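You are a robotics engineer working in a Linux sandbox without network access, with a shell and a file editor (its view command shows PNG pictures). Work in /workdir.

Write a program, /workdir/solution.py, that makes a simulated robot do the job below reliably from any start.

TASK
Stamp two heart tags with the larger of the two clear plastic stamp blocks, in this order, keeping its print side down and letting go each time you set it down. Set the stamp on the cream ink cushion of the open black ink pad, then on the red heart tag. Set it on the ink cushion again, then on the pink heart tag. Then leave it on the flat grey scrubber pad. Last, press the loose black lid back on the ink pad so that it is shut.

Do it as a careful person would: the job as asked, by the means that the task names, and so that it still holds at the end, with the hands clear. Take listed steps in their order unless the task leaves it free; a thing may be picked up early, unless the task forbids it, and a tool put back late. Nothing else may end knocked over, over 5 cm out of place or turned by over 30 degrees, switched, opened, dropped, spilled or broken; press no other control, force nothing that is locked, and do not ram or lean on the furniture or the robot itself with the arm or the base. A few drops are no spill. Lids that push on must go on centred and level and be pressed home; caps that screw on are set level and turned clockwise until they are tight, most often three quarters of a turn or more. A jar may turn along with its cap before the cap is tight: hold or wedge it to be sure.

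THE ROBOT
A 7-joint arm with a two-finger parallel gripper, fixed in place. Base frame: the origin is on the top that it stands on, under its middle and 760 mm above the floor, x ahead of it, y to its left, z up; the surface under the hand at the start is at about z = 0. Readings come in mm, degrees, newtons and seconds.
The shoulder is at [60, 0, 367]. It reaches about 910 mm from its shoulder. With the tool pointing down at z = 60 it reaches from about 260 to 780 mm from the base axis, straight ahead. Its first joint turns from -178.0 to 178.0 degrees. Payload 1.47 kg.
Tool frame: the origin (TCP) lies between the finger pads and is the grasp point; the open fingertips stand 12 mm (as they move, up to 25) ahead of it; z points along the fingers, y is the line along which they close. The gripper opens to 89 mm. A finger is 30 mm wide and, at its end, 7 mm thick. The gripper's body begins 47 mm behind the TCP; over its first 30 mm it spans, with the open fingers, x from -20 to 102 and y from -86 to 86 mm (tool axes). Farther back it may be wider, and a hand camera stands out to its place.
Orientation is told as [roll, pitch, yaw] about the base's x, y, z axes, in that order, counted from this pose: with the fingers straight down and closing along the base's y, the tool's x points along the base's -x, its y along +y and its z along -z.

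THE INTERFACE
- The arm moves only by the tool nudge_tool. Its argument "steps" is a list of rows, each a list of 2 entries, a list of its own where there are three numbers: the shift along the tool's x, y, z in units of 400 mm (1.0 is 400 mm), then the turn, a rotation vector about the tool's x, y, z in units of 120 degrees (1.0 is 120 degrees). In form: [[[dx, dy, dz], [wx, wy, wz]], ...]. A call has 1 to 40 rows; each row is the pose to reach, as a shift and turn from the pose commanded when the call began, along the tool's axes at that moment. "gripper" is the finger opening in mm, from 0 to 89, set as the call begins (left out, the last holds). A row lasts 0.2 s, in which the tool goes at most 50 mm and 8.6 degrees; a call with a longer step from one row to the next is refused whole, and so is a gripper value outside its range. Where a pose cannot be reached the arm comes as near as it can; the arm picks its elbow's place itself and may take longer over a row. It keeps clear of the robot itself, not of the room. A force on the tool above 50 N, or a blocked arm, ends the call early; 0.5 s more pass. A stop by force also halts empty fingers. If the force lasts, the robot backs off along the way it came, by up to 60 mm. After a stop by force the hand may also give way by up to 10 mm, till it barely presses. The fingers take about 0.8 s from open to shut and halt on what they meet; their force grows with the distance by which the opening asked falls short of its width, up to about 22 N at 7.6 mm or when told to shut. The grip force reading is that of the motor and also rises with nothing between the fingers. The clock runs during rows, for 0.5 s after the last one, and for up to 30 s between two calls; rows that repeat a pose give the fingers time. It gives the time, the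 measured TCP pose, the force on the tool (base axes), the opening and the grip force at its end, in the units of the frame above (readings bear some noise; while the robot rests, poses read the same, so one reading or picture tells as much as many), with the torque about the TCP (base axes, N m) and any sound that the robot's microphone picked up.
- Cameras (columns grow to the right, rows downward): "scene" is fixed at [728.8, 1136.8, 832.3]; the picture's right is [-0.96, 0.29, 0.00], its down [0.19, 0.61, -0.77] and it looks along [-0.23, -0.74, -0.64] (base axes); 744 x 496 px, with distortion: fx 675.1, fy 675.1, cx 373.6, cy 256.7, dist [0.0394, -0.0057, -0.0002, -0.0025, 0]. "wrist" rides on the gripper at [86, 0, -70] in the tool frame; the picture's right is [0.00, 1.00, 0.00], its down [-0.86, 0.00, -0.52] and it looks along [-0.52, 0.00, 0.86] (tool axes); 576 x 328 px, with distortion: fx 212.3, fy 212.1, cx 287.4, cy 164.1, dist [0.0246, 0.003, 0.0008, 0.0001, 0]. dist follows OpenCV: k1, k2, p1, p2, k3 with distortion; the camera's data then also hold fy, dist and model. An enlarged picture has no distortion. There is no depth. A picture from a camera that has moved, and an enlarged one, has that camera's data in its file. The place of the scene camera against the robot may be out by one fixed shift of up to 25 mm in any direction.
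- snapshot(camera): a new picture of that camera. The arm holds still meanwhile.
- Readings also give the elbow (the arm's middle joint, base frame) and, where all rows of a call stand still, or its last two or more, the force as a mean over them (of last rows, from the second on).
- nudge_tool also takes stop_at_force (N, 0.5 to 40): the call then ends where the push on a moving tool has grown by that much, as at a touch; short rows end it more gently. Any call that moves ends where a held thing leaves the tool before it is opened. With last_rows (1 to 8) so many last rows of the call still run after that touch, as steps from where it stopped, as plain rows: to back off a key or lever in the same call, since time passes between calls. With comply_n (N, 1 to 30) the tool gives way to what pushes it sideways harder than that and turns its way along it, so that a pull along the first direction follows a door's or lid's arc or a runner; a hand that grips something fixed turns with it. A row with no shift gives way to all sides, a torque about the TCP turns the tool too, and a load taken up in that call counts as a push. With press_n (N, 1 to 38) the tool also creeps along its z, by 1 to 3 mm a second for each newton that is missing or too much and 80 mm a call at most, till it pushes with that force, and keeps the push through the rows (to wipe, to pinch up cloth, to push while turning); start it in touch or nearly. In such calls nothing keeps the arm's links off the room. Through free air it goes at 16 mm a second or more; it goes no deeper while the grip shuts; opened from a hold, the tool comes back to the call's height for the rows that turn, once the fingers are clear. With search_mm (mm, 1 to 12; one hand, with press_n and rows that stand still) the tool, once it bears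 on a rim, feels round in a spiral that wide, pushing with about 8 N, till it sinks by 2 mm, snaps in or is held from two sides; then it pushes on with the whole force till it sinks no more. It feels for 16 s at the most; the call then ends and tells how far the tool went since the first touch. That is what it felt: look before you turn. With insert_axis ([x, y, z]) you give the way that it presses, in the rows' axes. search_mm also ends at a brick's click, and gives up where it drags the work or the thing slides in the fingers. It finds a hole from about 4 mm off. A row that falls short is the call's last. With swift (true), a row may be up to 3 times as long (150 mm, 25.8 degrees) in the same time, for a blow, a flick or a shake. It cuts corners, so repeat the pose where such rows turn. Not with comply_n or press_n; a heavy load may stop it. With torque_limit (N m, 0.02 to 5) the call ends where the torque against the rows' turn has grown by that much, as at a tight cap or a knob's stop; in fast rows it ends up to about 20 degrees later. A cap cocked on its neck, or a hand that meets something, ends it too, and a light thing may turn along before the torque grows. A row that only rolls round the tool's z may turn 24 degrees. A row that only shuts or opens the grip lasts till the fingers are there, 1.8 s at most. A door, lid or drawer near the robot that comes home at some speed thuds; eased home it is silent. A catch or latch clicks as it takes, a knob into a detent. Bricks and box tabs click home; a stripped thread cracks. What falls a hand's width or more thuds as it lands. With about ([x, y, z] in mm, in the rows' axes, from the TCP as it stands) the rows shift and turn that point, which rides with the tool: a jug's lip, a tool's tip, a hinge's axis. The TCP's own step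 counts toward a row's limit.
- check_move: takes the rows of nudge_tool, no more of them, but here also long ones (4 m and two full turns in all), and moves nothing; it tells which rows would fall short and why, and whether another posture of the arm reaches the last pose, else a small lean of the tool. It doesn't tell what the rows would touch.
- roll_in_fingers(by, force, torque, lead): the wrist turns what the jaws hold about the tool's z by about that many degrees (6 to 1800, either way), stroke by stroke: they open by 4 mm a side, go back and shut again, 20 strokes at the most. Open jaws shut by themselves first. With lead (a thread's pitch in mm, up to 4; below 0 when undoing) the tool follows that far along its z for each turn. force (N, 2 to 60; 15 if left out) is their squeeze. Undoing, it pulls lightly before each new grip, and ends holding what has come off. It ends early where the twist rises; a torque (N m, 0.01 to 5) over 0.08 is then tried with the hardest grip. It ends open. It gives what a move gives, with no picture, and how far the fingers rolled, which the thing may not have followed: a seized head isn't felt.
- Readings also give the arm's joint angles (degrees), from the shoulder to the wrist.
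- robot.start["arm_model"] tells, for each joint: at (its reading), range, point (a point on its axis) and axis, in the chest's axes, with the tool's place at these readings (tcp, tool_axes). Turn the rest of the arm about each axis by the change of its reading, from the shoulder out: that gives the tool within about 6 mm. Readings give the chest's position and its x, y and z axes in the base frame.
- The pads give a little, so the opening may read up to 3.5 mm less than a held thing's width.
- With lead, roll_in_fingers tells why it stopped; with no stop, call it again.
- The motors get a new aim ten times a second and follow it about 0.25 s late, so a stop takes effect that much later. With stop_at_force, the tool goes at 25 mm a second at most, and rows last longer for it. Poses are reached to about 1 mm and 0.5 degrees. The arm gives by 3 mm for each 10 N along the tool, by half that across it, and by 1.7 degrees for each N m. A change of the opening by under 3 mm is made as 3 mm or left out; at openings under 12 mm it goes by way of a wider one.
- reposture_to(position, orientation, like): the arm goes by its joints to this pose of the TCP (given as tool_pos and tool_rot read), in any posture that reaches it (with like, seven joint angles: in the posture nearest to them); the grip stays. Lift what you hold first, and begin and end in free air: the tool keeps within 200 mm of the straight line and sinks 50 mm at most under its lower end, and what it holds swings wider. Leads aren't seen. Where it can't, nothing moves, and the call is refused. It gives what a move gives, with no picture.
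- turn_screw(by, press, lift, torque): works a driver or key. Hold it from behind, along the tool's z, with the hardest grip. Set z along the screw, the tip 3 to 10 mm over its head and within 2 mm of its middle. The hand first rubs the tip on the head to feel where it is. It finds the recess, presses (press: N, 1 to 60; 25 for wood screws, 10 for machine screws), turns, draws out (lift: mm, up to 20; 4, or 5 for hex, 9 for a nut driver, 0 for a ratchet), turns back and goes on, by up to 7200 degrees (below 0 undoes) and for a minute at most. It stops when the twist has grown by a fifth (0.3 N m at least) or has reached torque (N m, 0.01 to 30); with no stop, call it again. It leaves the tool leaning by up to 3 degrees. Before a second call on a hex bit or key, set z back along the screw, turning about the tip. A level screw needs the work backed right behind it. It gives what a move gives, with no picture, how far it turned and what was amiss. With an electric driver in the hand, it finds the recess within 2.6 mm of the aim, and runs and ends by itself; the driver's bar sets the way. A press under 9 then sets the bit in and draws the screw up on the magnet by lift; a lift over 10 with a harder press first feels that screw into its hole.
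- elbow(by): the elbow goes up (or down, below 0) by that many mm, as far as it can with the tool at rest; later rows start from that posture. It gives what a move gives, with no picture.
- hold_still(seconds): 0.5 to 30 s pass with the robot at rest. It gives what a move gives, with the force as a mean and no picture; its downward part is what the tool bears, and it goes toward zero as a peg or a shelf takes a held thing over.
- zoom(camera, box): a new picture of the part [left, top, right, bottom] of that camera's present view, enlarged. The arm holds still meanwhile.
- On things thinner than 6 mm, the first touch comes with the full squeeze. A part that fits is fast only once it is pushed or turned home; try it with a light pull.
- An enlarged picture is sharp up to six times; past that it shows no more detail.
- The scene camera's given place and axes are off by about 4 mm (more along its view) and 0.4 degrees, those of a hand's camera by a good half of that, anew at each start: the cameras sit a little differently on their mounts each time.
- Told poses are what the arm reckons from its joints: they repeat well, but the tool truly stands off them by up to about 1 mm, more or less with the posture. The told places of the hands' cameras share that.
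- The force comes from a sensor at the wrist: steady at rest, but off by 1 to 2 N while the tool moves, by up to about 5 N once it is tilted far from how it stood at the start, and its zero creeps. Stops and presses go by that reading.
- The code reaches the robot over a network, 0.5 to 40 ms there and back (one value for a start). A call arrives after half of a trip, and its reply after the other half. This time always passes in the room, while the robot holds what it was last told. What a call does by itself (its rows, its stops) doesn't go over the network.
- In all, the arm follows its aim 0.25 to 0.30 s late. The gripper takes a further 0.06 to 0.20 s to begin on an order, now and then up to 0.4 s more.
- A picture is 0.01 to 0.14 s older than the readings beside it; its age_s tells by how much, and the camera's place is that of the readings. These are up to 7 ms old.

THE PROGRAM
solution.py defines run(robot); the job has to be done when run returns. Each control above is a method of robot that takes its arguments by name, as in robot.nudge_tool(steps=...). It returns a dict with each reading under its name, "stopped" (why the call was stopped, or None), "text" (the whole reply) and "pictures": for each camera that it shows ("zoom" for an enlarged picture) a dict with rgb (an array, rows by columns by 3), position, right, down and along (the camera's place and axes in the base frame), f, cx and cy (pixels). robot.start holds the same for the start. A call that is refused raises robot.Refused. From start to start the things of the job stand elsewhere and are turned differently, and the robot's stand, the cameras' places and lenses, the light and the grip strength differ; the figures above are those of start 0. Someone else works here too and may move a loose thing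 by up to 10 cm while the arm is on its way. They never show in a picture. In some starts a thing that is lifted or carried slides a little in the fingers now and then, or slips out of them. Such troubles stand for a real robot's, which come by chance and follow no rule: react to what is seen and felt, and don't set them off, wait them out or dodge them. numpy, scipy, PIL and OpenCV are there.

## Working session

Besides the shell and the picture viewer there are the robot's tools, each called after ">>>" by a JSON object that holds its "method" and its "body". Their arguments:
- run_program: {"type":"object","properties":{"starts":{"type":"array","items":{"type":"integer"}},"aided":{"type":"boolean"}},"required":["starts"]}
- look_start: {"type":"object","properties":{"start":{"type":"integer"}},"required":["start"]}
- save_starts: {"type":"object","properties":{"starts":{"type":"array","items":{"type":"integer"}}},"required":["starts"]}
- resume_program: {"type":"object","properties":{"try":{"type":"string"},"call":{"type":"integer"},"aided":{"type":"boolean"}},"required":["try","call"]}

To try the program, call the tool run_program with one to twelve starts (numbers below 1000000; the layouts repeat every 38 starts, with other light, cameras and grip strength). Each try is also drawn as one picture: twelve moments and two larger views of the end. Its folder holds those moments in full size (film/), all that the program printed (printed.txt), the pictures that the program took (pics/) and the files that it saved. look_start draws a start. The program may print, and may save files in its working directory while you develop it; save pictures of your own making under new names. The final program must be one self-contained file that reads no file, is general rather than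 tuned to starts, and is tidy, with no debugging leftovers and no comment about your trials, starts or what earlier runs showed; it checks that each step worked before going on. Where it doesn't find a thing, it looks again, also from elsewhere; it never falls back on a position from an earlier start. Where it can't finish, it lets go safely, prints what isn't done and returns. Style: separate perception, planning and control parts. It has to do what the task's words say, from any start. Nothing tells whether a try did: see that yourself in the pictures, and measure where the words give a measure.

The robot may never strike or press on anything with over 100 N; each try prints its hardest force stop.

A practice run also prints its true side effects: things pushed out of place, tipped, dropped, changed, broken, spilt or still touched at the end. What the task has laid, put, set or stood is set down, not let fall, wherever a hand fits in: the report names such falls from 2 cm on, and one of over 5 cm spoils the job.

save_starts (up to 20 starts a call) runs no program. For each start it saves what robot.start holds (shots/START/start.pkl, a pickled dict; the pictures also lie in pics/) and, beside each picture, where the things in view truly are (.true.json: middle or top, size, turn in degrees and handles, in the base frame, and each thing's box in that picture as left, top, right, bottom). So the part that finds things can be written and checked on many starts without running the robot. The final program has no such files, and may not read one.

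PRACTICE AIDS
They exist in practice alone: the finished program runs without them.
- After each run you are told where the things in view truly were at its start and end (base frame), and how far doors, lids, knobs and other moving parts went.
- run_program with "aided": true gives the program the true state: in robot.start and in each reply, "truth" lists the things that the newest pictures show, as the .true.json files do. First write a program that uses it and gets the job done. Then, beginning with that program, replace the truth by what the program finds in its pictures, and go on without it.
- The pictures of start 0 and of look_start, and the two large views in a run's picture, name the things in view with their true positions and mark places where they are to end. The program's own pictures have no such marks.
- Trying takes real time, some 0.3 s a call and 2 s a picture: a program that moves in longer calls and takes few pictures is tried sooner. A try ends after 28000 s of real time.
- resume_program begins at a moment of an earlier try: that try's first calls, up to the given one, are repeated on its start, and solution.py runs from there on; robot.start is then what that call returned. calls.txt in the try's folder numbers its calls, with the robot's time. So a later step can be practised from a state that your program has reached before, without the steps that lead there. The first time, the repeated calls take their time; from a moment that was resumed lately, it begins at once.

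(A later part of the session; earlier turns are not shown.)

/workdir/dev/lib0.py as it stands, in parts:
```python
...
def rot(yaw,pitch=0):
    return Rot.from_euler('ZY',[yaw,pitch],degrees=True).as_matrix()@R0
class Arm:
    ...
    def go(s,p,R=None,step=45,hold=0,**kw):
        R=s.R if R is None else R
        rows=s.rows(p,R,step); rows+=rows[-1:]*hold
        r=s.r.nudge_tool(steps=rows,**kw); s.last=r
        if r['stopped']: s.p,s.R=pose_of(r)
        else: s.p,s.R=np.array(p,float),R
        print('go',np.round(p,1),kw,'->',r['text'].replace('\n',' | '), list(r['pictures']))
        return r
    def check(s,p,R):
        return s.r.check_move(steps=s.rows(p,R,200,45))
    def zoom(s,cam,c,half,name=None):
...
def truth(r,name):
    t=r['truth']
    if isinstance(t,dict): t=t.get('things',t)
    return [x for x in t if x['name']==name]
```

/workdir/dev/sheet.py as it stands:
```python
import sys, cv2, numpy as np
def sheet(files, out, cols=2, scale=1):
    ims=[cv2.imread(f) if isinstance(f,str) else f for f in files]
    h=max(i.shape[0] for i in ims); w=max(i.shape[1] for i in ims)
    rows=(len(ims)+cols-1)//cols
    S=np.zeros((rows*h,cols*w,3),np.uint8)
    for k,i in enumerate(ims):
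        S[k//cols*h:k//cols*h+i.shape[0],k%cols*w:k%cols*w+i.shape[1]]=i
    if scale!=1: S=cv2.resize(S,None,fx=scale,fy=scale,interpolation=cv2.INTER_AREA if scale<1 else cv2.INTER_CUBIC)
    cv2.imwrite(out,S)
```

```bash
cd /workdir; ls runs/003_start0 runs/003_start0/*/; cat runs/003_start0/calls.txt; cut -c1-700 runs/003_start0/printed.txt
```

```text
runs/003_start0:
calls.txt
film
film.png
pics
printed.txt
solution.py

runs/003_start0/film/:
00_0s.png
01_0s.png
02_6s.png
03_6s.png
04_6s.png
05_12s.png
06_12s.png
07_18s.png
08_18s.png
09_18s.png
10_20s.png
11_20s.png

runs/003_start0/pics/:
000_scene.json
000_scene.png
000_wrist.json
000_wrist.png
001_zoom.json
001_zoom.png
002_zoom.json
002_zoom.png
003_zoom.json
003_zoom.png
004_zoom.json
004_zoom.png
008_wrist.json
008_wrist.png
009_zoom.json
009_zoom.png
015_wrist.json
015_wrist.png
016_zoom.json
016_zoom.png
022_wrist.json
022_wrist.png
023_zoom.json
023_zoom.png
029_wrist.json
029_wrist.png
030_zoom.json
030_zoom.png
1 0.0 s zoom
2 0.1 s zoom
3 0.1 s zoom
4 0.1 s zoom
5 0.1 s check_move
6 3.3 s nudge_tool
7 4.3 s nudge_tool
8 4.3 s snapshot
9 4.3 s zoom
10 6.0 s nudge_tool
11 6.0 s check_move
12 8.6 s nudge_tool
13 9.5 s nudge_tool
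14 9.5 s snapshot
15 9.5 s zoom
16 10.4 s nudge_tool
17 10.4 s check_move
18 12.5 s nudge_tool
19 14.2 s nudge_tool
20 14.2 s snapshot
21 14.2 s zoom
22 15.4 s nudge_tool
23 15.4 s check_move
24 17.2 s nudge_tool
25 18.1 s nudge_tool
26 18.1 s snapshot
27 18.1 s zoom
28 19.8 s nudge_tool
[{'name': 'large clear stamp', 'centre': [564.0, 109.0, 10.0], 'size': [65.0, 65.0, 13.0], 'yaw': -78.0, 'tilt': 0, 'foot_top_z': [3.0, 16.0]}, {'name': 'watermark ink pad', 'centre': [529.0, 502.0, 7.0], 'size': [94.0, 65.0, 14.0], 'yaw': -69.0, 'tilt': 0, 'foot_top_z': [0.0, 14.0]}, {'name': 'heart tag', 'centre': [678.0, 38.0, 3.0], 'size': [39.0, 39.0, 0.0], 'yaw': -114.0, 'tilt': 0, 'foot_top_z': [3.0, 3.0]}, {'name': 'heart tag', 'centre': [538.0, 254.0, 3.0], 'size': [39.0, 39.0, 0.0], 'yaw': -135.0, 'tilt': 0, 'foot_top_z': [3.0, 3.0]}, {'name': 'stamp scrubber', 'centre': [469.0, 372.0, 7.0], 'size': [140.0, 100.0, 14.0], 'yaw': 144.0, 'tilt': 0, 'foot_top_z': [0.0, 14.0]}, {'name':
['Refused', 'start']
zoom scene [259, 214, 339, 275] {'position': array([ 728.8, 1136.8,  832.3]), 'right': array([-0.9557,  0.2942,  0.    ]), 'down': array([ 0.1874,  0.6088, -0.7708]), 'along': array([-0.2268, -0.7367, -0.637 ]), 'f': 5542.3, 'cx': 983.1, 'cy': 350.3, 'age_s': 0.127, 'rgb': (500, 744, 3)} 8.21 times; it has an f, cx and cy of its own
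zoom scene [325, 355, 427, 433] {'position': array([ 728.8, 1136.8,  832.3]), 'right': array([-0.9557,  0.2942,  0.    ]), 'down': array([ 0.1874,  0.6088, -0.7708]), 'along': array([-0.2268, -0.7367, -0.637 ]), 'f': 4349.7, 'cx': 356.1, 'cy': -632.8, 'age_s': 0.08, 'rgb': (500, 744, 3)} 6.44 times; it has an f, cx and cy of its own
zoom scene [341, 293, 433, 363] {'position': array([ 728.8, 1136.8,  832.3]), 'right': array([-0.9557,  0.2942,  0.    ]), 'down': array([ 0.1874,  0.6088, -0.7708]), 'along': array([-0.2268, -0.7367, -0.637 ]), 'f': 4828.5, 'cx': 276.1, 'cy': -259.6, 'age_s': 0.11, 'rgb': (500, 744, 3)} 7.15 times; it has an f, cx and cy of its own
zoom scene [403, 211, 482, 272] {'position': array([ 728.8, 1136.8,  832.3]), 'right': array([-0.9557,  0.2942,  0.    ]), 'down': array([ 0.1874,  0.6088, -0.7708]), 'along': array([-0.2268, -0.7367, -0.637 ]), 'f': 5534.9, 'cx': -193.2, 'cy': 374.6, 'age_s': 0.073, 'rgb': (500, 744, 3)} 8.20 times; it has an f, cx and cy of its own
{'stopped': None, 'text': 'every row is in reach', 'every row is in reach': '', 'truth': [{'name': 'large clear stamp', 'centre': [564.0, 109.0, 10.0], 'size': [65.0, 65.0, 13.0], 'yaw': -78.0, 'tilt': 0, 'foot_top_z': [3.0, 16.0]}, {'name': 'watermark ink pad', 'centre': [529.0, 502.0, 7.0], 'size': [94.0, 65.0, 14.0], 'yaw': -69.0, 'tilt': 0, 'foot_top_z': [0.0, 14.0]}, {'name': 'heart tag', 'centre': [678.0, 38.0, 3.0], 'size': [39.0, 39.0, 0.0], 'yaw': -114.0, 'tilt': 0, 'foot_top_z': [3.0, 3.0]}, {'name': 'heart tag', 'centre': [538.0, 254.0, 3.0], 'size': [39.0, 39.0, 0.0], 'yaw': -135.0, 'tilt': 0, 'foot_top_z': [3.0, 3.0]}, {'name': 'stamp scrubber', 'centre': [469.0, 372.0, 7.0], 's
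go [544.5 104.8 200. ] {} -> time_s: 3.3 | tool_pos: [544.1, 105.6, 199.8] | tool_rot: [0.1, 0.0, 12.4] | wrist_force: [0.1, -0.1, 0.0] | torque: [0.03, 0.02, 0.0] | grip_width: 88.8 | grasp_force: 0.1 | joint angles: [-4.9, 15.3, 17.7, 121.0, -6.4, 44.5, -175.6] | elbow: [186.0, 4.9, 636.0] | joints allow a turn about the tool's z of: [360.0, 0.0] | chest position: [0.1, 0.0, 367.1] | chest axes: [[1.0, 0.0, 0.0], [0.0, 1.0, 0.0], [0.0, 0.0, 1.0]] []
go [544.5 104.8 140. ] {} -> time_s: 4.3 | tool_pos: [544.1, 105.7, 140.0] | tool_rot: [0.1, 0.0, 12.4] | wrist_force: [0.3, -0.2, 0.4] | torque: [0.03, 0.02, 0.0] | grip_width: 88.8 | grasp_force: 0.1 | joint angles: [-3.8, 22.5, 16.2, 122.6, -10.3, 36.1, -172.9] | elbow: [219.2, 4.2, 618.1] | joints allow a turn about the tool's z of: [360.0, -30.0] | chest position: [0.1, 0.0, 367.1] | chest axes: [[1.0, 0.0, 0.0], [0.0, 1.0, 0.0], [0.0, 0.0, 1.0]] []
zoom wrist [219, 99, 352, 202] {'position': array([460.5,  87.6, 211.2]), 'right': array([-2.140e-01,  9.768e-01,  4.000e-04]), 'down': array([0.8362, 0.1829, 0.5171]), 'along': array([ 0.5051,  0.1109, -0.8559]), 'f': 673.0, 'cx': 293.9, 'cy': 206.1, 'age_s': 0.046, 'rgb': (326, 576, 3)} 3.17 times; it has an f, cx and cy of its own
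go [544.5 104.8 200. ] {} -> time_s: 6.0 | tool_pos: [544.8, 104.7, 200.2] | tool_rot: [0.1, 0.0, 12.4] | wrist_force: [0.1, 0.3, 0.3] | torque: [-0.04, 0.02, 0.0] | grip_width: 88.8 | grasp_force: 0.1 | joint angles: [-5.7, 15.4, 18.4, 120.9, -6.7, 44.6, -175.4] | elbow: [187.0, 3.8, 636.0] | joints allow a turn about the tool's z of: [360.0, 0.0] | chest position: [0.1, 0.0, 367.1] | chest axes: [[1.0, 0.0, 0.0], [0.0, 1.0, 0.0], [0.0, 0.0, 1.0]] []
{'stopped': None, 'text': 'every row is in reach', 'every row is in reach': '', 'truth': [{'name': 'large clear stamp', 'centre': [564.0, 109.0, 10.0], 'size': [65.0, 65.0, 13.0], 'yaw': -78.0, 'tilt': 0, 'foot_top_z': [3.0, 16.0]}, {'name': 'watermark ink pad', 'centre': [529.0, 502.0, 7.0], 'size': [94.0, 65.0, 14.0], 'yaw': -69.0, 'tilt': 0, 'foot_top_z': [0.0, 14.0]}, {'name': 'heart tag', 'centre': [678.0, 38.0, 3.0], 'size': [39.0, 39.0, 0.0], 'yaw': -114.0, 'tilt': 0, 'foot_top_z': [3.0, 3.0]}, {'name': 'heart tag', 'centre': [538.0, 254.0, 3.0], 'size': [39.0, 39.0, 0.0], 'yaw': -135.0, 'tilt': 0, 'foot_top_z': [3.0, 3.0]}, {'name': 'stamp scrubber', 'centre': [469.0, 372.0, 7.0], 's
go [515.3 487.4 200. ] {} -> time_s: 8.6 | tool_pos: [515.3, 488.1, 199.7] | tool_rot: [-0.1, -0.1, 47.1] | wrist_force: [0.1, 0.1, 0.2] | torque: [-0.01, 0.01, 0.0] | grip_width: 88.8 | grasp_force: 0.0 | joint angles: [30.9, 49.8, 26.1, 68.9, -21.7, 65.9, -169.5] | elbow: [266.1, 150.1, 520.0] | joints allow a turn about the tool's z of: [360.0, -10.0] | chest position: [0.1, 0.0, 367.1] | chest axes: [[1.0, 0.0001, 0.0], [-0.0001, 1.0, 0.0], [0.0, 0.0, 1.0]] []
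go [515.3 487.4 137. ] {} -> time_s: 9.5 | tool_pos: [515.9, 488.3, 137.5] | tool_rot: [-0.1, -0.2, 47.1] | wrist_force: [0.0, 0.5, 0.6] | torque: [-0.05, -0.02, -0.01] | grip_width: 88.8 | grasp_force: 0.2 | joint angles: [31.1, 54.7, 24.9, 70.9, -23.7, 59.2, -168.4] | elbow: [276.9, 157.1, 498.1] | joints allow a turn about the tool's z of: [360.0, -10.0] | chest position: [0.1, 0.0, 367.1] | chest axes: [[1.0, 0.0, 0.0], [0.0, 1.0, 0.0], [0.0, 0.0, 1.0]] []
zoom wrist [220, 98, 354, 201] {'position': array([457.3, 425.9, 208.2]), 'right': array([-0.7318,  0.6815, -0.0024]), 'down': array([0.5814, 0.6261, 0.5198]), 'along': array([ 0.3557,  0.3789, -0.8543]), 'f': 673.0, 'cx': 289.3, 'cy': 209.3, 'age_s': 0.049, 'rgb': (326, 576, 3)} 3.17 times; it has an f, cx and cy of its own
go [515.3 487.4 200. ] {} -> time_s: 10.4 | tool_pos: [514.9, 486.5, 198.1] | tool_rot: [0.0, 0.0, 47.0] | wrist_force: [0.0, -0.6, -0.6] | torque: [0.07, 0.0, -0.01] | grip_width: 88.8 | grasp_force: 0.1 | joint angles: [30.3, 49.8, 26.7, 69.4, -22.2, 65.7, -169.2] | elbow: [267.3, 149.0, 520.0] | joints allow a turn about the tool's z of: [360.0, -10.0] | chest position: [0.1, 0.0, 367.1] | chest axes: [[1.0, 0.0, -0.0001], [0.0, 1.0, 0.0], [0.0001, 0.0, 1.0]] []
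{'stopped': None, 'text': 'every row is in reach', 'every row is in reach': '', 'truth': [{'name': 'large clear stamp', 'centre': [564.0, 109.0, 10.0], 'size': [65.0, 65.0, 13.0], 'yaw': -78.0, 'tilt': 0, 'foot_top_z': [3.0, 16.0]}, {'name': 'watermark ink pad', 'centre': [529.0, 502.0, 7.0], 'size': [94.0, 65.0, 14.0], 'yaw': -69.0, 'tilt': 0, 'foot_top_z': [0.0, 14.0]}, {'name': 'heart tag', 'centre': [678.0, 38.0, 3.0], 'size': [39.0, 39.0, 0.0], 'yaw': -114.0, 'tilt': 0, 'foot_top_z': [3.0, 3.0]}, {'name': 'heart tag', 'centre': [538.0, 254.0, 3.0], 'size': [39.0, 39.0, 0.0], 'yaw': -135.0, 'tilt': 0, 'foot_top_z': [3.0, 3.0]}, {'name': 'stamp scrubber', 'centre': [469.0, 372.0, 7.0], 's
go [454.2 358.5 200. ] {} -> time_s: 12.5 | tool_pos: [454.6, 359.2, 200.0] | tool_rot: [0.1, 0.2, 42.1] | wrist_force: [0.1, 0.2, -0.1] | torque: [-0.03, 0.01, 0.0] | grip_width: 88.8 | grasp_force: 0.0 | joint angles: [13.7, 24.2, 31.3, 111.2, -16.2, 49.1, -168.7] | elbow: [210.0, 64.0, 616.1] | joints allow a turn about the tool's z of: [360.0, -30.0] | chest position: [0.1, 0.0, 367.1] | chest axes: [[1.0, 0.0, 0.0], [0.0, 1.0, 0.0], [0.0, 0.0, 1.0]] []
go [454.2 358.5 137. ] {} -> time_s: 14.2 | tool_pos: [455.0, 358.1, 137.0] | tool_rot: [0.1, 0.2, 42.1] | wrist_force: [0.1, -0.2, 0.1] | torque: [0.02, 0.0, 0.01] | grip_width: 88.8 | grasp_force: 0.0 | joint angles: [17.5, 30.7, 26.2, 112.8, -20.0, 41.1, -166.3] | elbow: [234.0, 79.0, 595.1] | joints allow a turn about the tool's z of: [360.0, -30.0] | chest position: [0.1, 0.0, 367.1] | chest axes: [[1.0, 0.0, 0.0], [0.0, 1.0, 0.0], [0.0, 0.0, 1.0]] []
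zoom wrist [220, 99, 355, 203] {'position': array([391.7, 301.4, 208. ]), 'right': array([-6.697e-01,  7.426e-01, -1.000e-04]), 'down': array([0.6373, 0.5748, 0.5134]), 'along': array([ 0.3812,  0.3438, -0.8581]), 'f': 666.8, 'cx': 287.7, 'cy': 204.2, 'age_s': 0.048, 'rgb': (326, 576, 3)} 3.14 times; it has an f, cx and cy of its own
go [454.2 358.5 200. ] {} -> time_s: 15.4 | tool_pos: [454.8, 358.4, 200.6] | tool_rot: [0.1, -0.1, 42.2] | wrist_force: [0.0, 0.3, 0.0] | torque: [-0.06, -0.01, 0.0] | grip_width: 88.8 | grasp_force: 0.0 | joint angles: [14.6, 23.6, 30.0, 111.7, -15.4, 48.5, -169.4] | elbow: [206.9, 65.0, 616.9] | joints allow a turn about the tool's z of: [360.0, -30.0] | chest position: [0.1, 0.0, 367.1] | chest axes: [[1.0, 0.0, 0.0], [0.0, 1.0, 0.0], [0.0, 0.0, 1.0]] []
{'stopped': None, 'text': 'every row is in reach', 'every row is in reach': '', 'truth': [{'name': 'large clear stamp', 'centre': [564.0, 109.0, 10.0], 'size': [65.0, 65.0, 13.0], 'yaw': -78.0, 'tilt': 0, 'foot_top_z': [3.0, 16.0]}, {'name': 'watermark ink pad', 'centre': [529.0, 502.0, 7.0], 'size': [94.0, 65.0, 14.0], 'yaw': -69.0, 'tilt': 0, 'foot_top_z': [0.0, 14.0]}, {'name': 'heart tag', 'centre': [678.0, 38.0, 3.0], 'size': [39.0, 39.0, 0.0], 'yaw': -114.0, 'tilt': 0, 'foot_top_z': [3.0, 3.0]}, {'name': 'heart tag', 'centre': [538.0, 254.0, 3.0], 'size': [39.0, 39.0, 0.0], 'yaw': -135.0, 'tilt': 0, 'foot_top_z': [3.0, 3.0]}, {'name': 'stamp scrubber', 'centre': [469.0, 372.0, 7.0], 's
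go [304.1 191.1 200. ] {} -> time_s: 17.2 | tool_pos: [304.3, 190.8, 199.6] | tool_rot: [-0.2, -0.5, 45.0] | wrist_force: [-0.2, 0.1, 0.0] | torque: [-0.04, -0.01, -0.01] | grip_width: 88.8 | grasp_force: 0.2 | joint angles: [-89.0, 31.4, 123.5, 157.4, -36.7, 47.0, -159.5] | elbow: [106.0, -127.0, 632.1] | joints allow a turn about the tool's z of: [360.0, -30.0] | chest position: [0.1, 0.0, 367.1] | chest axes: [[1.0, 0.0, 0.0], [0.0, 1.0, 0.0], [0.0, 0.0, 1.0]] []
go [304.1 191.1 136. ] {} -> time_s: 18.1 | tool_pos: [303.6, 190.8, 136.1] | tool_rot: [-0.2, 0.1, 45.1] | wrist_force: [0.0, -0.1, -0.1] | torque: [0.03, -0.01, 0.0] | grip_width: 88.8 | grasp_force: 0.0 | joint angles: [-73.4, 16.9, 104.4, 159.8, -35.6, 29.3, -161.5] | elbow: [129.0, -55.2, 650.8] | joints allow a turn about the tool's z of: [360.0, -30.0] | chest position: [0.1, 0.0, 367.1] | chest axes: [[1.0, 0.0, 0.0], [0.0, 1.0, 0.0], [0.0, 0.0, 1.0]] []
zoom wrist [214, 58, 361, 172] {'position': array([243.3, 130.7, 206.8]), 'right': array([-0.7073,  0.7069, -0.004 ]), 'down': array([0.6039, 0.6071, 0.5164]), 'along': array([ 0.3675,  0.3628, -0.8563]), 'f': 610.0, 'cx': 287.6, 'cy': 303.5, 'age_s': 0.047, 'rgb': (326, 576, 3)} 2.87 times; it has an f, cx and cy of its own
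go [304.1 191.1 200. ] {} -> time_s: 19.8 | tool_pos: [303.5, 191.4, 199.2] | tool_rot: [-0.2, -0.2, 45.0] | wrist_force: [0.0, 0.2, 0.0] | torque: [-0.03, 0.01, 0.0] | grip_width: 88.8 | grasp_force: 0.1 | joint angles: [-86.6, 32.6, 121.4, 157.1, -38.4, 48.1, -158.0] | elbow: [113.0, -132.0, 629.1] | joints allow a turn about the tool's z of: [360.0, -30.0] | chest position: [0.1, 0.0, 367.1] | chest axes: [[1.0, 0.0, 0.0], [0.0, 1.0, 0.0], [0.0, 0.0, 1.0]] []
```

View /workdir/runs/003_start0/film.png

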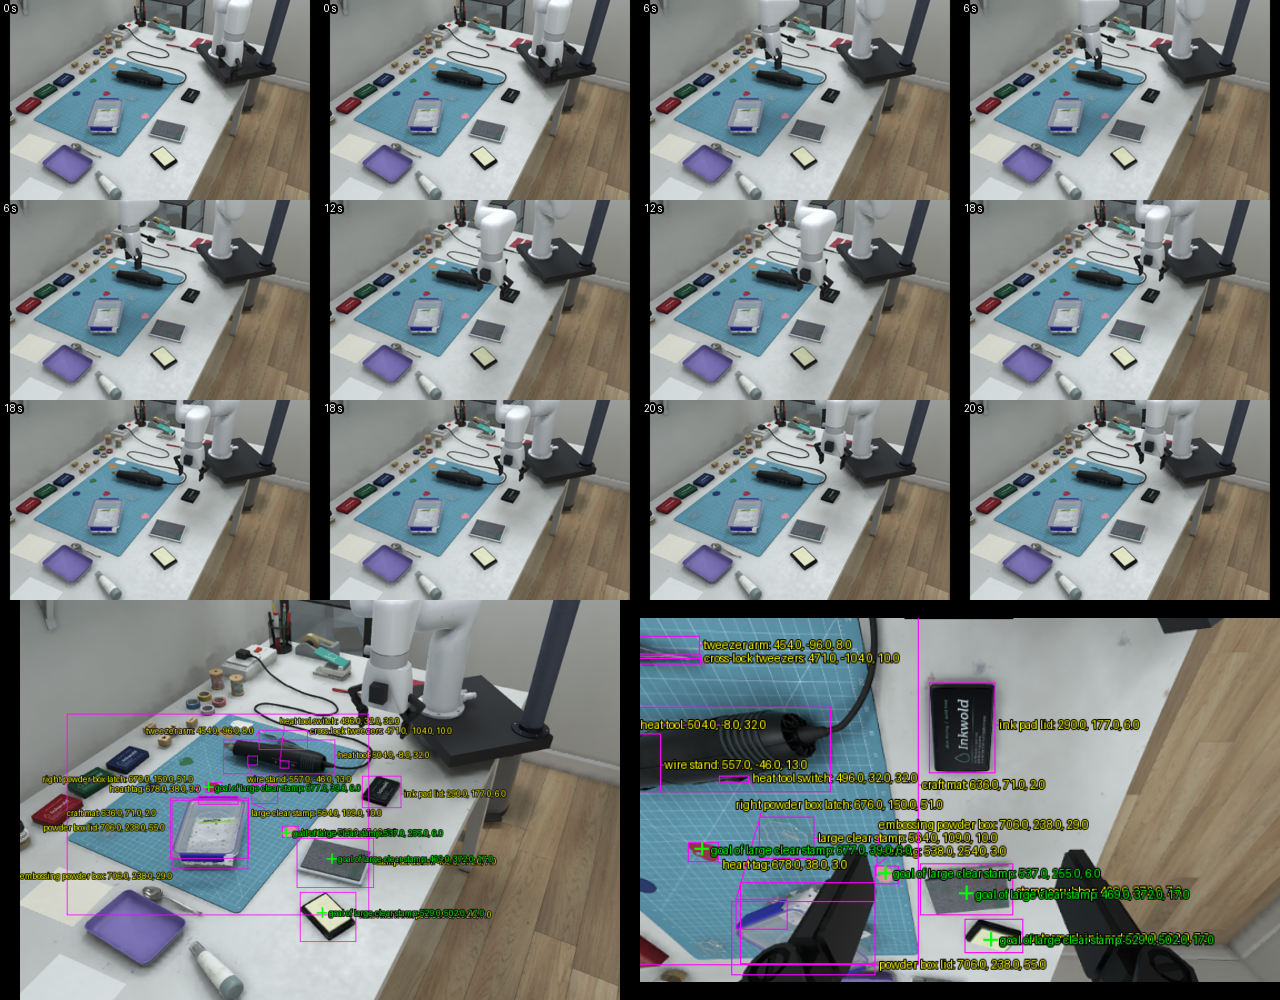

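```bash
cd /workdir; python3 -c "
import sys; sys.path.insert(0,'dev')
from sheet import *
P='runs/003_start0/pics/'
sheet([P+f'00{i}_zoom.png' for i in range(1,5)],'dev/a.png')
sheet([P+f for f in ['008_wrist.png','009_zoom.png','015_wrist.png','016_zoom.png','022_wrist.png','023_zoom.png','029_wrist.png','030_zoom.png']],'dev/b.png')
"
```

```text
(no output)
```

View /workdir/dev/a.png

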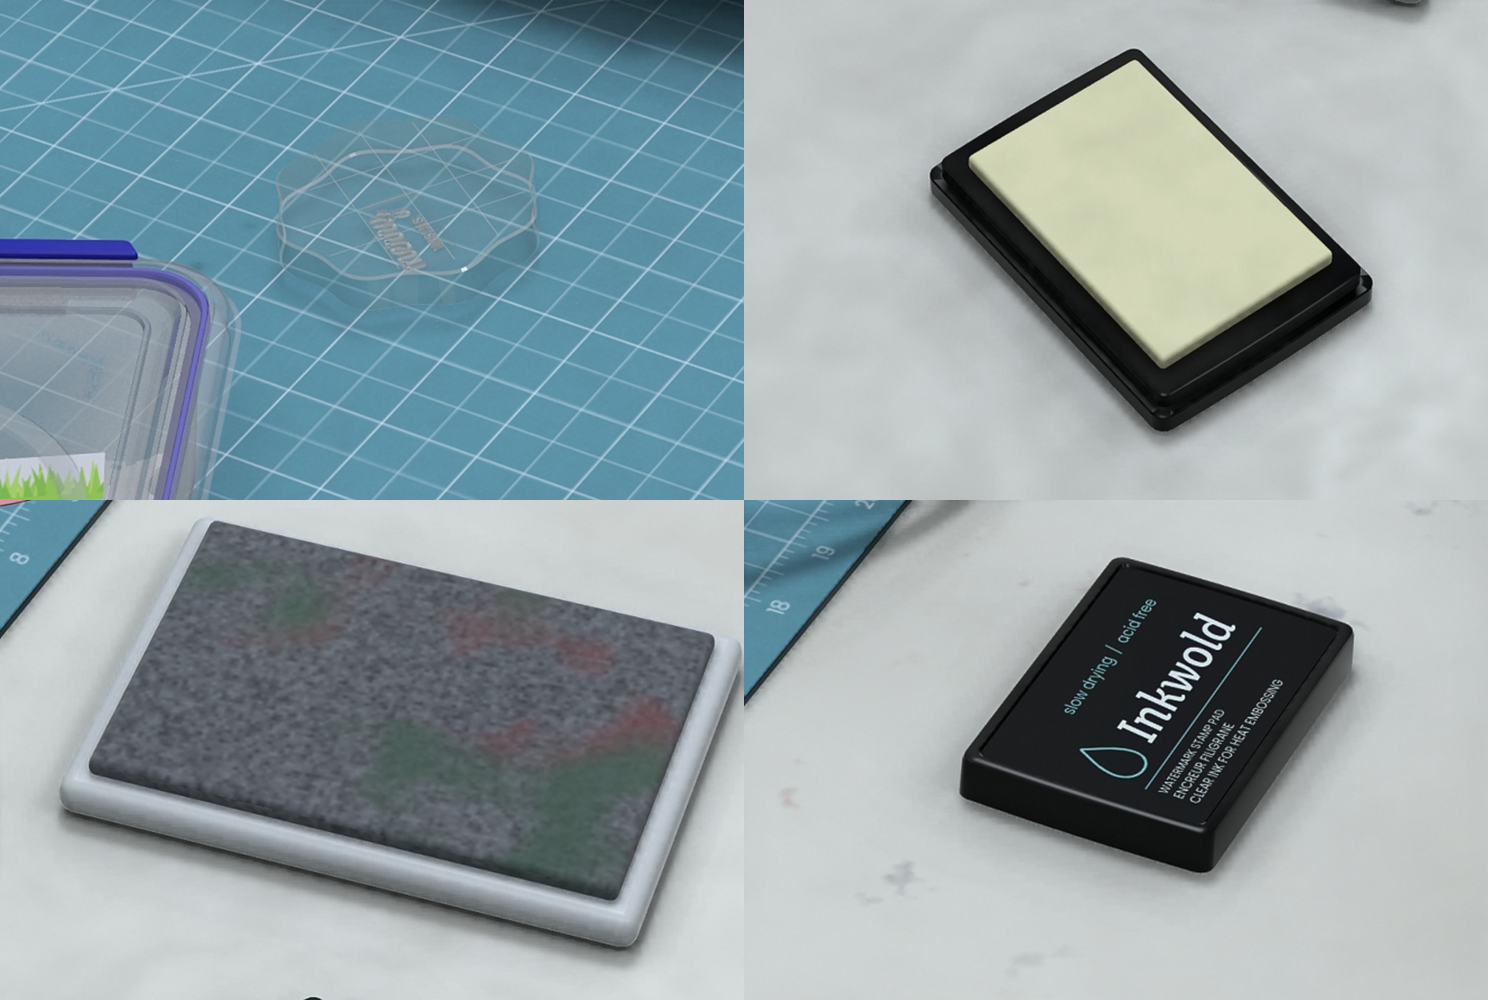

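View /workdir/dev/b.png

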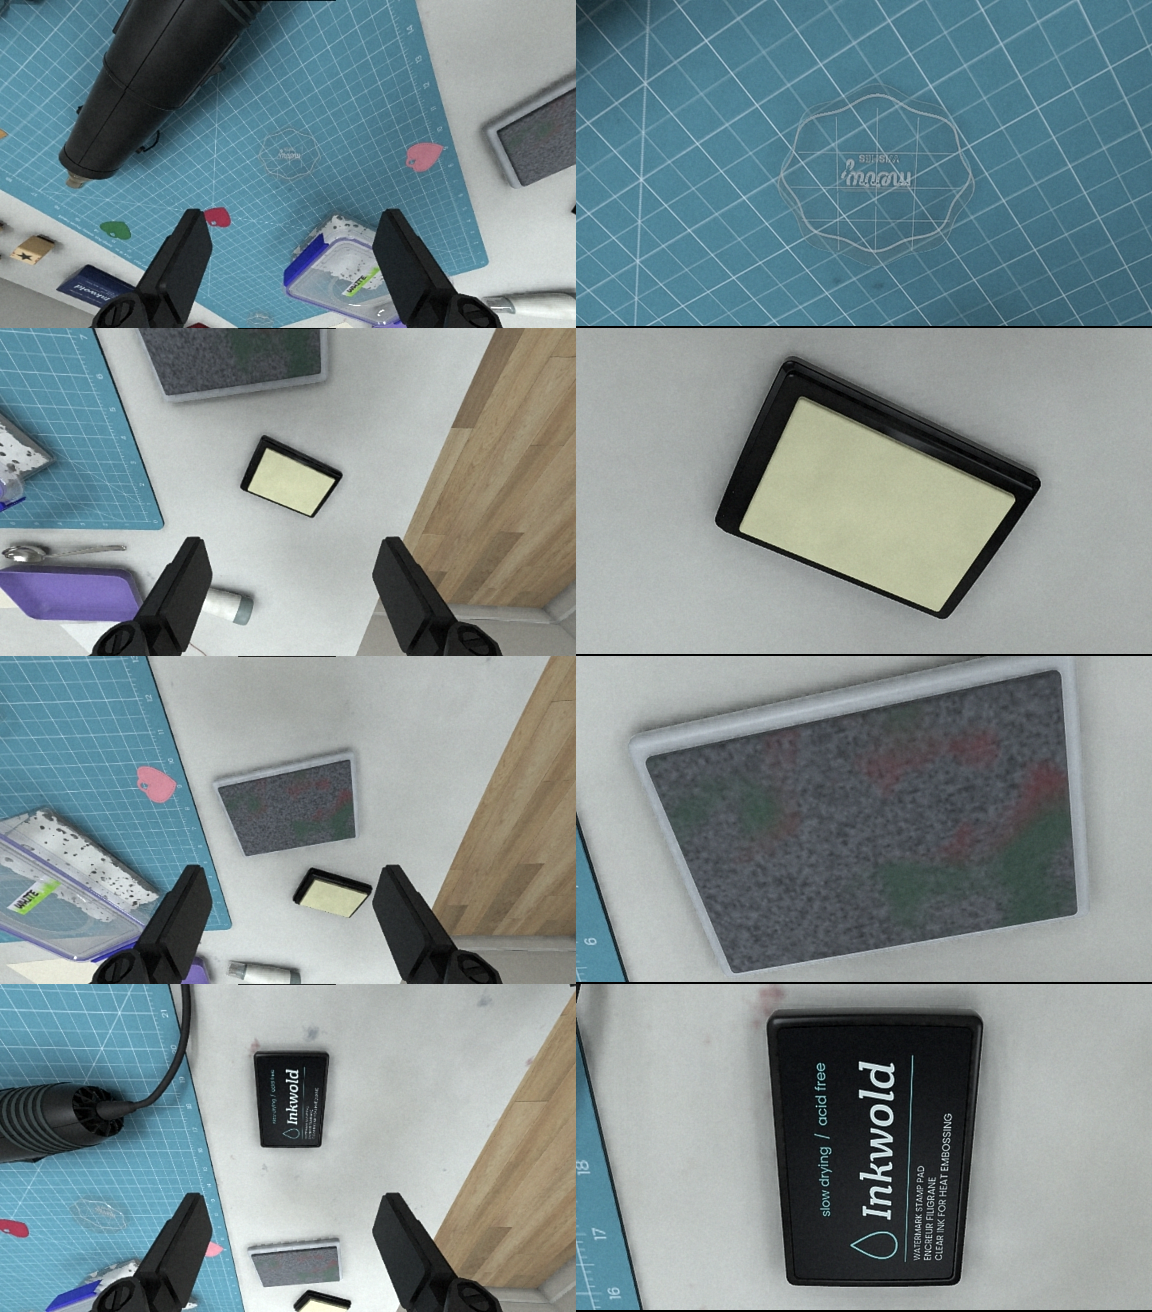

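```bash
cd /workdir; python3 -c "
import json,pickle,numpy as np
for i in range(0,40):
    d=pickle.load(open(f'shots/{i}/start.pkl','rb'))
    print(i,d['tool_pos'],d['joint angles'],d['grip_width'], d['pictures']['wrist']['f'],d['pictures']['wrist']['cx'],d['pictures']['wrist']['dist'][:2]) if i%2==0 else 0
"
sed -i "s/print('go'.*/print('go',np.round(p,1),kw,'->',r['time_s'],r['tool_pos'],r['tool_rot'],'F',r['wrist_force'],'g',r['grip_width'],r['grasp_force'],r['joint angles'],r['stopped'])/; s/^        print('zoom'.*//" dev/lib0.py
cat dev/lib0.py > solution.py; cat >> solution.py <<'E'
def run(robot):
    a=Arm(robot)
    T={n:truth(robot.start,n)[0] for n in ['large clear stamp','watermark ink pad','stamp scrubber','ink pad lid']}
    a.go([380,250,250],rot(-60)); a.go([380,250,250],rot(-140))
    robot.snapshot(camera='wrist')
    a.go([370,270,50],rot(-140))
    for g in [89,80,70,62,40,20,0]:
        a.go([370,270,32],gripper=g,hold=4)
        r=a.go([370,270,5],step=2,stop_at_force=2)
        r=robot.hold_still(seconds=.5); print('   TOUCH',g,r['tool_pos'],r['wrist_force'],r['grip_width'])
        a.go([370,270,32])
    print(r['text'])
    a.go([370,270,150],gripper=89)
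    # low oblique views
    for n,yaw,pitch in [('ink pad lid',-135,-30),('large clear stamp',-60,-30),('watermark ink pad',-69,-30),('watermark ink pad',21-180,0)]:
        c=np.array(T[n]['centre']); R=rot(yaw,pitch)
        if pitch: p=c+R[:,0]*110+[0,0,0]; p[2]=45
        else: p=c+R[:,0]*15; p[2]=50
        print(a.check([*p[:2],150],R)['text'])
        a.go([*p[:2],150],R); a.go(p,R,stop_at_force=5)
        a.zoom('wrist',c,35); a.zoom('wrist',c,20)
        a.go([*p[:2],150],R)
E
```

```text
0 [197.2, 312.1, 210.1] [59.9, -13.8, 6.6, 152.7, 2.3, 41.1, -115.6] 88.8 212.3 287.4 [0.0246 0.003 ]
2 [533.2, 25.6, 206.3] [-67.9, 38.6, 77.9, 122.5, -46.1, 58.0, -144.4] 88.8 212.3 287.4 [0.0246 0.003 ]
4 [533.8, 24.1, 202.8] [-67.0, 36.7, 75.9, 122.9, -44.3, 56.0, -145.9] 88.8 212.3 287.4 [0.0246 0.003 ]
6 [356.7, 274.8, 292.8] [37.8, -10.1, 4.8, 133.7, 1.0, 56.4, -138.1] 88.7 212.3 287.4 [0.0246 0.003 ]
8 [516.9, -133.9, 194.6] [1.8, 12.6, -18.4, 125.7, 5.8, 42.4, 159.4] 88.7 212.3 287.4 [0.0246 0.003 ]
10 [205.8, 481.6, 198.7] [68.1, 16.0, 5.3, 119.3, -2.1, 44.8, -105.4] 89.0 212.3 287.4 [0.0246 0.003 ]
12 [533.8, -10.4, 198.3] [-71.0, 37.8, 75.8, 123.0, -45.8, 56.3, -149.2] 88.9 212.3 287.4 [0.0246 0.003 ]
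14 [534.3, 9.2, 194.7] [-67.0, 35.2, 73.1, 123.4, -43.0, 53.8, -148.5] 88.9 212.3 287.4 [0.0246 0.003 ]
16 [496.7, -196.7, 268.2] [-18.6, 5.5, -5.8, 120.5, 0.7, 54.0, 155.2] 88.9 212.3 287.4 [0.0246 0.003 ]
18 [483.4, 4.7, 300.0] [-91.0, 43.1, 105.3, 126.2, -43.4, 73.4, -145.2] 88.8 212.3 287.4 [0.0246 0.003 ]
20 [178.3, 370.6, 198.0] [66.4, -3.0, 5.9, 144.0, 0.5, 39.0, -108.1] 88.9 212.3 287.4 [0.0246 0.003 ]
22 [421.6, 224.7, 229.6] [25.8, -0.4, 6.0, 134.7, 0.1, 45.6, -148.2] 88.8 212.3 287.4 [0.0246 0.003 ]
24 [406.2, 168.9, 217.9] [63.9, -8.0, -38.0, 143.7, -7.3, 42.8, -148.3] 88.8 212.3 287.4 [0.0246 0.003 ]
26 [469.7, 253.1, 232.1] [8.3, 9.9, 24.0, 122.5, -5.4, 48.6, -144.3] 88.8 212.3 287.4 [0.0246 0.003 ]
28 [254.7, 311.1, 282.7] [50.2, -16.8, 7.5, 141.7, 2.6, 55.1, -124.1] 88.8 212.3 287.4 [0.0246 0.003 ]
30 [177.3, 446.7, 200.8] [69.7, 9.0, 5.7, 128.6, -1.3, 42.4, -103.7] 88.9 212.3 287.4 [0.0246 0.003 ]
32 [493.4, 206.1, 227.7] [-19.6, 13.1, 46.5, 123.0, -12.5, 48.4, -145.7] 88.8 212.3 287.4 [0.0246 0.003 ]
34 [264.3, 280.4, 220.7] [48.4, -14.1, 5.6, 150.8, 1.9, 43.2, -127.6] 88.8 212.3 287.4 [0.0246 0.003 ]
36 [527.6, 83.5, 229.7] [-63.7, 40.1, 82.9, 121.0, -46.2, 62.4, -137.2] 88.8 212.3 287.4 [0.0246 0.003 ]
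38 [146.9, 360.6, 263.3] [69.9, -14.2, 6.4, 142.9, 2.0, 51.2, -105.2] 88.7 212.3 287.4 [0.0246 0.003 ]
```

>>> {"method": "run_program", "body": {"starts": [0], "aided": true}}

```text
start 0: the program ran to its end; ended at 80 s after 61 calls; force stops 0; side effects: none; picture: runs/004_start0/film.png
truly, at the start (base frame, mm): large clear stamp middle [564.0, 109.0, 10.0], turned -78.0 degrees; watermark ink pad middle [529.0, 502.0, 7.0], turned -69.0 degrees; heart tag middle [678.0, 38.0, 3.0], turned -114.0 degrees; heart tag middle [538.0, 254.0, 3.0], turned -135.0 degrees; stamp scrubber middle [469.0, 372.0, 7.0], turned 144.0 degrees; ink pad lid middle [290.0, 177.0, 6.0], turned -135.0 degrees; heat tool switch middle [496.0, 32.0, 32.0], turned to -0.0 degrees (shut 0.0, open -22.0)
truly, at the end (base frame, mm): large clear stamp middle [564.0, 109.0, 10.0], turned -78.0 degrees; watermark ink pad middle [529.0, 502.0, 7.0], turned -69.0 degrees; heart tag middle [678.0, 38.0, 3.0], turned -114.0 degrees; heart tag middle [538.0, 254.0, 3.0], turned -135.0 degrees; stamp scrubber middle [469.0, 372.0, 7.0], turned 144.0 degrees; left powder box latch middle [735.0, 326.0, 51.0], turned to -0.0 degrees (shut 0.0, open 100.0); powder box lid middle [706.0, 238.0, 55.0], turned -108.0 degrees; embossing powder box middle [706.0, 238.0, 29.0], turned -108.0 degrees; brush cap middle [773.0, 513.0, 11.0], turned -136.0 degrees; anti-static powder brush middle [750.0, 562.0, 15.0], turned -135.0 degrees; right powder box latch middle [676.0, 150.0, 51.0], turned to -0.0 degrees (shut 0.0, open 100.0); teaspoon middle [806.0, 382.0, 7.0], turned -43.0 degrees; powder tray middle [873.0, 428.0, 10.0], turned -49.0 degrees; ink pad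 lid middle [290.0, 177.0, 6.0], turned -135.0 degrees; craft mat middle [636.0, 71.0, 2.0], turned -135.0 degrees; heat tool switch middle [496.0, 32.0, 32.0], turned to -0.0 degrees (shut 0.0, open -22.0)
truly, parts that move: heat tool switch turns from 0 (shut) to -22 (open) degrees: -0 at the start, -0 to -0 on the way, -0 at the end; right powder box latch turns from 0 (shut) to 100 (open) degrees: -0 at the start, -0 to -0 on the way, -0 at the end; left powder box latch turns from 0 (shut) to 100 (open) degrees: -0 at the start, -0 to -0 on the way, -0 at the end; wire stand turns from 0 (shut) to 62 (open) degrees: -0 at the start, -0 to -0 on the way, -0 at the end; tweezer arm turns from 0 (shut) to 4 (open) degrees: -0 at the start, -0 to -0 on the way, -0 at the end
th: 0.0
grasp_force: 17.3
joint angles: [39.6, 30.6, 1.0, 138.6, -3.0, 10.7, 3.3]
elbow: [209.0, 124.0, 593.0]
chest position: [0.1, 0.0, 367.1]
chest axes: [[1.0, 0.0, 0.0], [0.0, 1.0, 0.0], [0.0, 0.0, 1.0]]
go [370 270 150] {'gripper': 89} -> 47.7 [369.9, 269.7, 150.1] [-0.2, 0.2, -140.0] F [0.1, -0.1, 0.2] g 88.8 0.0 [37.4, 7.7, 3.5, 141.3, -0.5, 30.9, 1.2] None
every row is in reach
go [357.4 244.4 150. ] {} -> 49.0 [357.6, 243.9, 150.8] [0.1, -29.9, -135.1] F [0.5, 0.5, 0.9] g 88.8 0.0 [37.5, 23.0, 3.3, 117.2, -3.6, 69.7, -1.8] None
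go [357.4 244.4  45. ] {'stop_at_force': 5} -> 53.7 [357.1, 244.0, 44.8] [0.1, -30.1, -135.1] F [0.5, 0.5, 0.6] g 88.8 0.1 [37.5, 37.4, 3.1, 116.1, -5.0, 56.7, -0.6] None
go [357.4 244.4 150. ] {} -> 55.0 [356.9, 244.1, 150.8] [0.1, -29.9, -135.1] F [0.4, 0.2, 0.7] g 88.8 0.2 [36.7, 23.0, 4.2, 117.4, -4.0, 69.6, -1.5] None
every row is in reach
go [516.4 191.5 150. ] {} -> 57.6 [515.9, 191.1, 150.1] [-0.2, -30.4, -59.8] F [-0.1, 0.3, 0.3] g 88.8 0.1 [32.5, 23.4, 0.7, 120.2, -43.5, 47.7, -53.8] None
go [516.4 191.5  45. ] {'stop_at_force': 5} -> 62.3 [516.0, 191.2, 44.6] [0.2, -30.0, -60.2] F [0.2, 0.1, 0.2] g 88.8 0.0 [33.8, 38.5, -2.3, 116.6, -51.2, 37.9, -43.2] None
go [516.4 191.5 150. ] {} -> 63.6 [516.1, 190.7, 149.9] [0.2, -30.0, -60.2] F [0.0, -0.1, 0.4] g 88.8 0.1 [31.5, 23.2, 1.5, 120.4, -43.8, 47.3, -53.5] None
would fall short: row 3 (row 3: the arm is stretched; short by 98.0 mm and 2.0 degrees; no clear posture reaches the last pose from here)
go [494.9 590.9 150. ] {} -> 65.8 [499.1, 492.8, 150.1] [-0.1, -29.9, -66.7] F [0.2, 0.2, 0.2] g 88.8 0.1 [56.6, 79.5, 5.1, 20.6, -29.3, 97.7, -54.3] None
go [494.9 590.9  45. ] {'stop_at_force': 5} -> 69.4 [498.7, 491.4, 79.5] [0.0, -30.0, -66.7] F [0.1, 0.4, 0.4] g 88.8 0.1 [59.0, 84.5, -9.0, 23.0, -15.7, 89.9, -54.1] None
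go [494.9 590.9 150. ] {} -> 70.9 [498.1, 490.6, 184.6] [-0.1, -30.0, -66.7] F [0.1, 0.2, 0.2] g 88.8 0.1 [60.9, 73.4, -14.3, 27.1, -11.6, 96.3, -58.2] None
every row is in reach
go [543.  507.4 150. ] {} -> 73.8 [549.3, 410.0, 184.0] [0.0, -0.1, -156.7] F [-0.4, 0.7, 0.1] g 88.8 0.0 [54.5, 43.2, -20.0, 81.1, 15.9, 58.6, 7.9] None
go [543.  507.4  50. ] {'stop_at_force': 5} -> 78.4 [549.9, 410.1, 84.1] [0.1, -0.1, -156.6] F [-0.1, 0.2, -0.1] g 88.8 0.0 [52.5, 52.7, -16.7, 81.7, 17.8, 48.3, 6.7] None
go [543.  507.4 150. ] {} -> 79.7 [550.3, 409.6, 184.8] [0.1, -0.1, -156.6] F [0.1, 0.4, 0.2] g 88.8 0.0 [53.2, 43.0, -18.3, 81.0, 14.5, 58.4, 8.5] None
```

```bash
cd /workdir; grep -E "TOUCH|stop_at_force': 2|gripper" runs/004_start0/printed.txt | cut -c1-250; ls runs/004_start0/pics/*.png; python3 -c "
import sys,glob; sys.path.insert(0,'dev')
from sheet import *
sheet(sorted(glob.glob('runs/004_start0/pics/*.png'))[2:10],'dev/b.png')
"
```

```text
go [370 270  32] {'gripper': 89} -> 8.1 [370.0, 270.3, 32.0] [0.1, 0.1, -139.9] F [-0.1, -0.1, 0.0] g 88.8 0.1 [39.9, 29.0, 0.9, 139.0, -2.5, 11.9, 2.9] None
go [370 270   5] {'stop_at_force': 2} -> 11.1 [370.2, 270.4, 12.2] [0.0, 0.1, -139.9] F [0.1, -0.2, 0.7] g 88.8 0.0 [39.9, 32.9, 0.7, 137.8, -2.6, 9.2, 3.0] stopped in row 12: the force on the tool changed by as much as was asked; the commanded pose 
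   TOUCH 89 [370.1, 270.3, 12.2] [0.2, 0.2, 0.4] 88.8
go [370 270  32] {'gripper': 80} -> 14.5 [370.0, 269.7, 31.4] [0.1, 0.1, -139.9] F [0.1, -0.1, 0.2] g 80.0 0.1 [39.7, 29.1, 0.9, 139.0, -2.6, 11.7, 2.9] None
go [370 270   5] {'stop_at_force': 2} -> 17.1 [370.0, 269.3, 15.6] [0.0, 0.1, -139.9] F [0.3, 0.0, 0.7] g 80.0 0.4 [39.7, 32.2, 0.8, 138.2, -2.7, 9.6, 3.0] stopped in row 11: the force on the tool changed by as much as was asked; the commanded pose n
   TOUCH 80 [369.9, 269.3, 15.6] [0.2, 0.0, 0.8] 80.0
go [370 270  32] {'gripper': 70} -> 20.8 [370.1, 270.4, 31.7] [0.1, 0.2, -139.9] F [0.5, -0.1, -0.1] g 70.1 0.1 [39.7, 29.1, 1.0, 139.0, -2.7, 11.8, 3.1] None
go [370 270   5] {'stop_at_force': 2} -> 23.1 [370.1, 270.3, 18.6] [0.0, 0.1, -139.9] F [0.0, -0.3, 0.6] g 70.1 0.0 [39.8, 31.7, 0.8, 138.2, -2.8, 10.0, 3.1] stopped in row 9: the force on the tool changed by as much as was asked; the commanded pose 
   TOUCH 70 [370.0, 270.2, 18.6] [0.1, 0.1, 0.6] 70.1
go [370 270  32] {'gripper': 62} -> 26.5 [370.0, 269.8, 31.7] [0.1, 0.2, -139.9] F [0.1, 0.2, -0.2] g 62.1 0.0 [39.6, 29.1, 1.0, 139.1, -2.7, 11.7, 3.0] None
go [370 270   5] {'stop_at_force': 2} -> 28.6 [370.4, 270.2, 20.5] [0.0, 0.1, -139.9] F [0.0, 0.0, 0.5] g 62.1 0.1 [39.7, 31.3, 0.9, 138.4, -2.9, 10.2, 3.1] stopped in row 8: the force on the tool changed by as much as was asked; the commanded pose n
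   TOUCH 62 [370.3, 270.1, 20.5] [0.1, 0.1, 0.4] 62.1
go [370 270  32] {'gripper': 40} -> 32.3 [369.3, 269.5, 31.7] [0.1, 0.1, -139.9] F [0.0, 0.4, -0.2] g 40.0 0.1 [39.5, 29.0, 1.1, 139.2, -2.8, 11.6, 3.1] None
go [370 270   5] {'stop_at_force': 2} -> 34.0 [369.7, 269.8, 24.0] [0.0, 0.2, -139.9] F [0.2, 0.2, 0.5] g 40.0 0.0 [39.6, 30.5, 1.0, 138.8, -2.9, 10.6, 3.2] stopped in row 6: the force on the tool changed by as much as was asked; the commanded pose n
   TOUCH 40 [369.7, 269.8, 24.0] [0.1, -0.1, 0.3] 40.0
go [370 270  32] {'gripper': 20} -> 37.6 [369.7, 269.9, 31.8] [0.0, 0.1, -139.9] F [0.0, 0.4, -0.2] g 20.0 0.0 [39.5, 29.1, 1.1, 139.1, -2.8, 11.7, 3.2] None
go [370 270   5] {'stop_at_force': 2} -> 39.3 [370.2, 270.1, 25.1] [0.0, 0.1, -139.9] F [-0.3, -0.2, 0.6] g 20.0 0.0 [39.6, 30.4, 1.0, 138.6, -2.9, 11.0, 3.2] stopped in row 6: the force on the tool changed by as much as was asked; the commanded pose
   TOUCH 20 [370.2, 270.1, 25.1] [-0.1, 0.0, 0.5] 20.0
go [370 270  32] {'gripper': 0} -> 43.0 [369.2, 269.8, 32.3] [0.0, 0.1, -139.9] F [0.0, 0.2, 0.1] g 0.0 18.2 [39.5, 29.0, 1.1, 139.2, -2.9, 11.7, 3.2] None
go [370 270   5] {'stop_at_force': 2} -> 44.7 [370.1, 270.5, 24.2] [0.0, 0.1, -139.9] F [-0.1, -0.1, 0.9] g 0.0 18.2 [39.6, 30.6, 1.0, 138.6, -3.0, 10.8, 3.3] stopped in row 6: the force on the tool changed by as much as was asked; the commanded pose
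   TOUCH 0 [370.0, 270.4, 24.2] [0.2, 0.0, 0.2] 0.0
go [370 270 150] {'gripper': 89} -> 47.7 [369.9, 269.7, 150.1] [-0.2, 0.2, -140.0] F [0.1, -0.1, 0.2] g 88.8 0.0 [37.4, 7.7, 3.5, 141.3, -0.5, 30.9, 1.2] None
runs/004_start0/pics/000_scene.png
runs/004_start0/pics/000_wrist.png
runs/004_start0/pics/003_wrist.png
runs/004_start0/pics/046_wrist.png
runs/004_start0/pics/047_zoom.png
runs/004_start0/pics/048_zoom.png
runs/004_start0/pics/054_wrist.png
runs/004_start0/pics/055_zoom.png
runs/004_start0/pics/056_zoom.png
runs/004_start0/pics/062_wrist.png
runs/004_start0/pics/063_zoom.png
runs/004_start0/pics/064_zoom.png
runs/004_start0/pics/070_wrist.png
runs/004_start0/pics/071_zoom.png
runs/004_start0/pics/072_zoom.png
```

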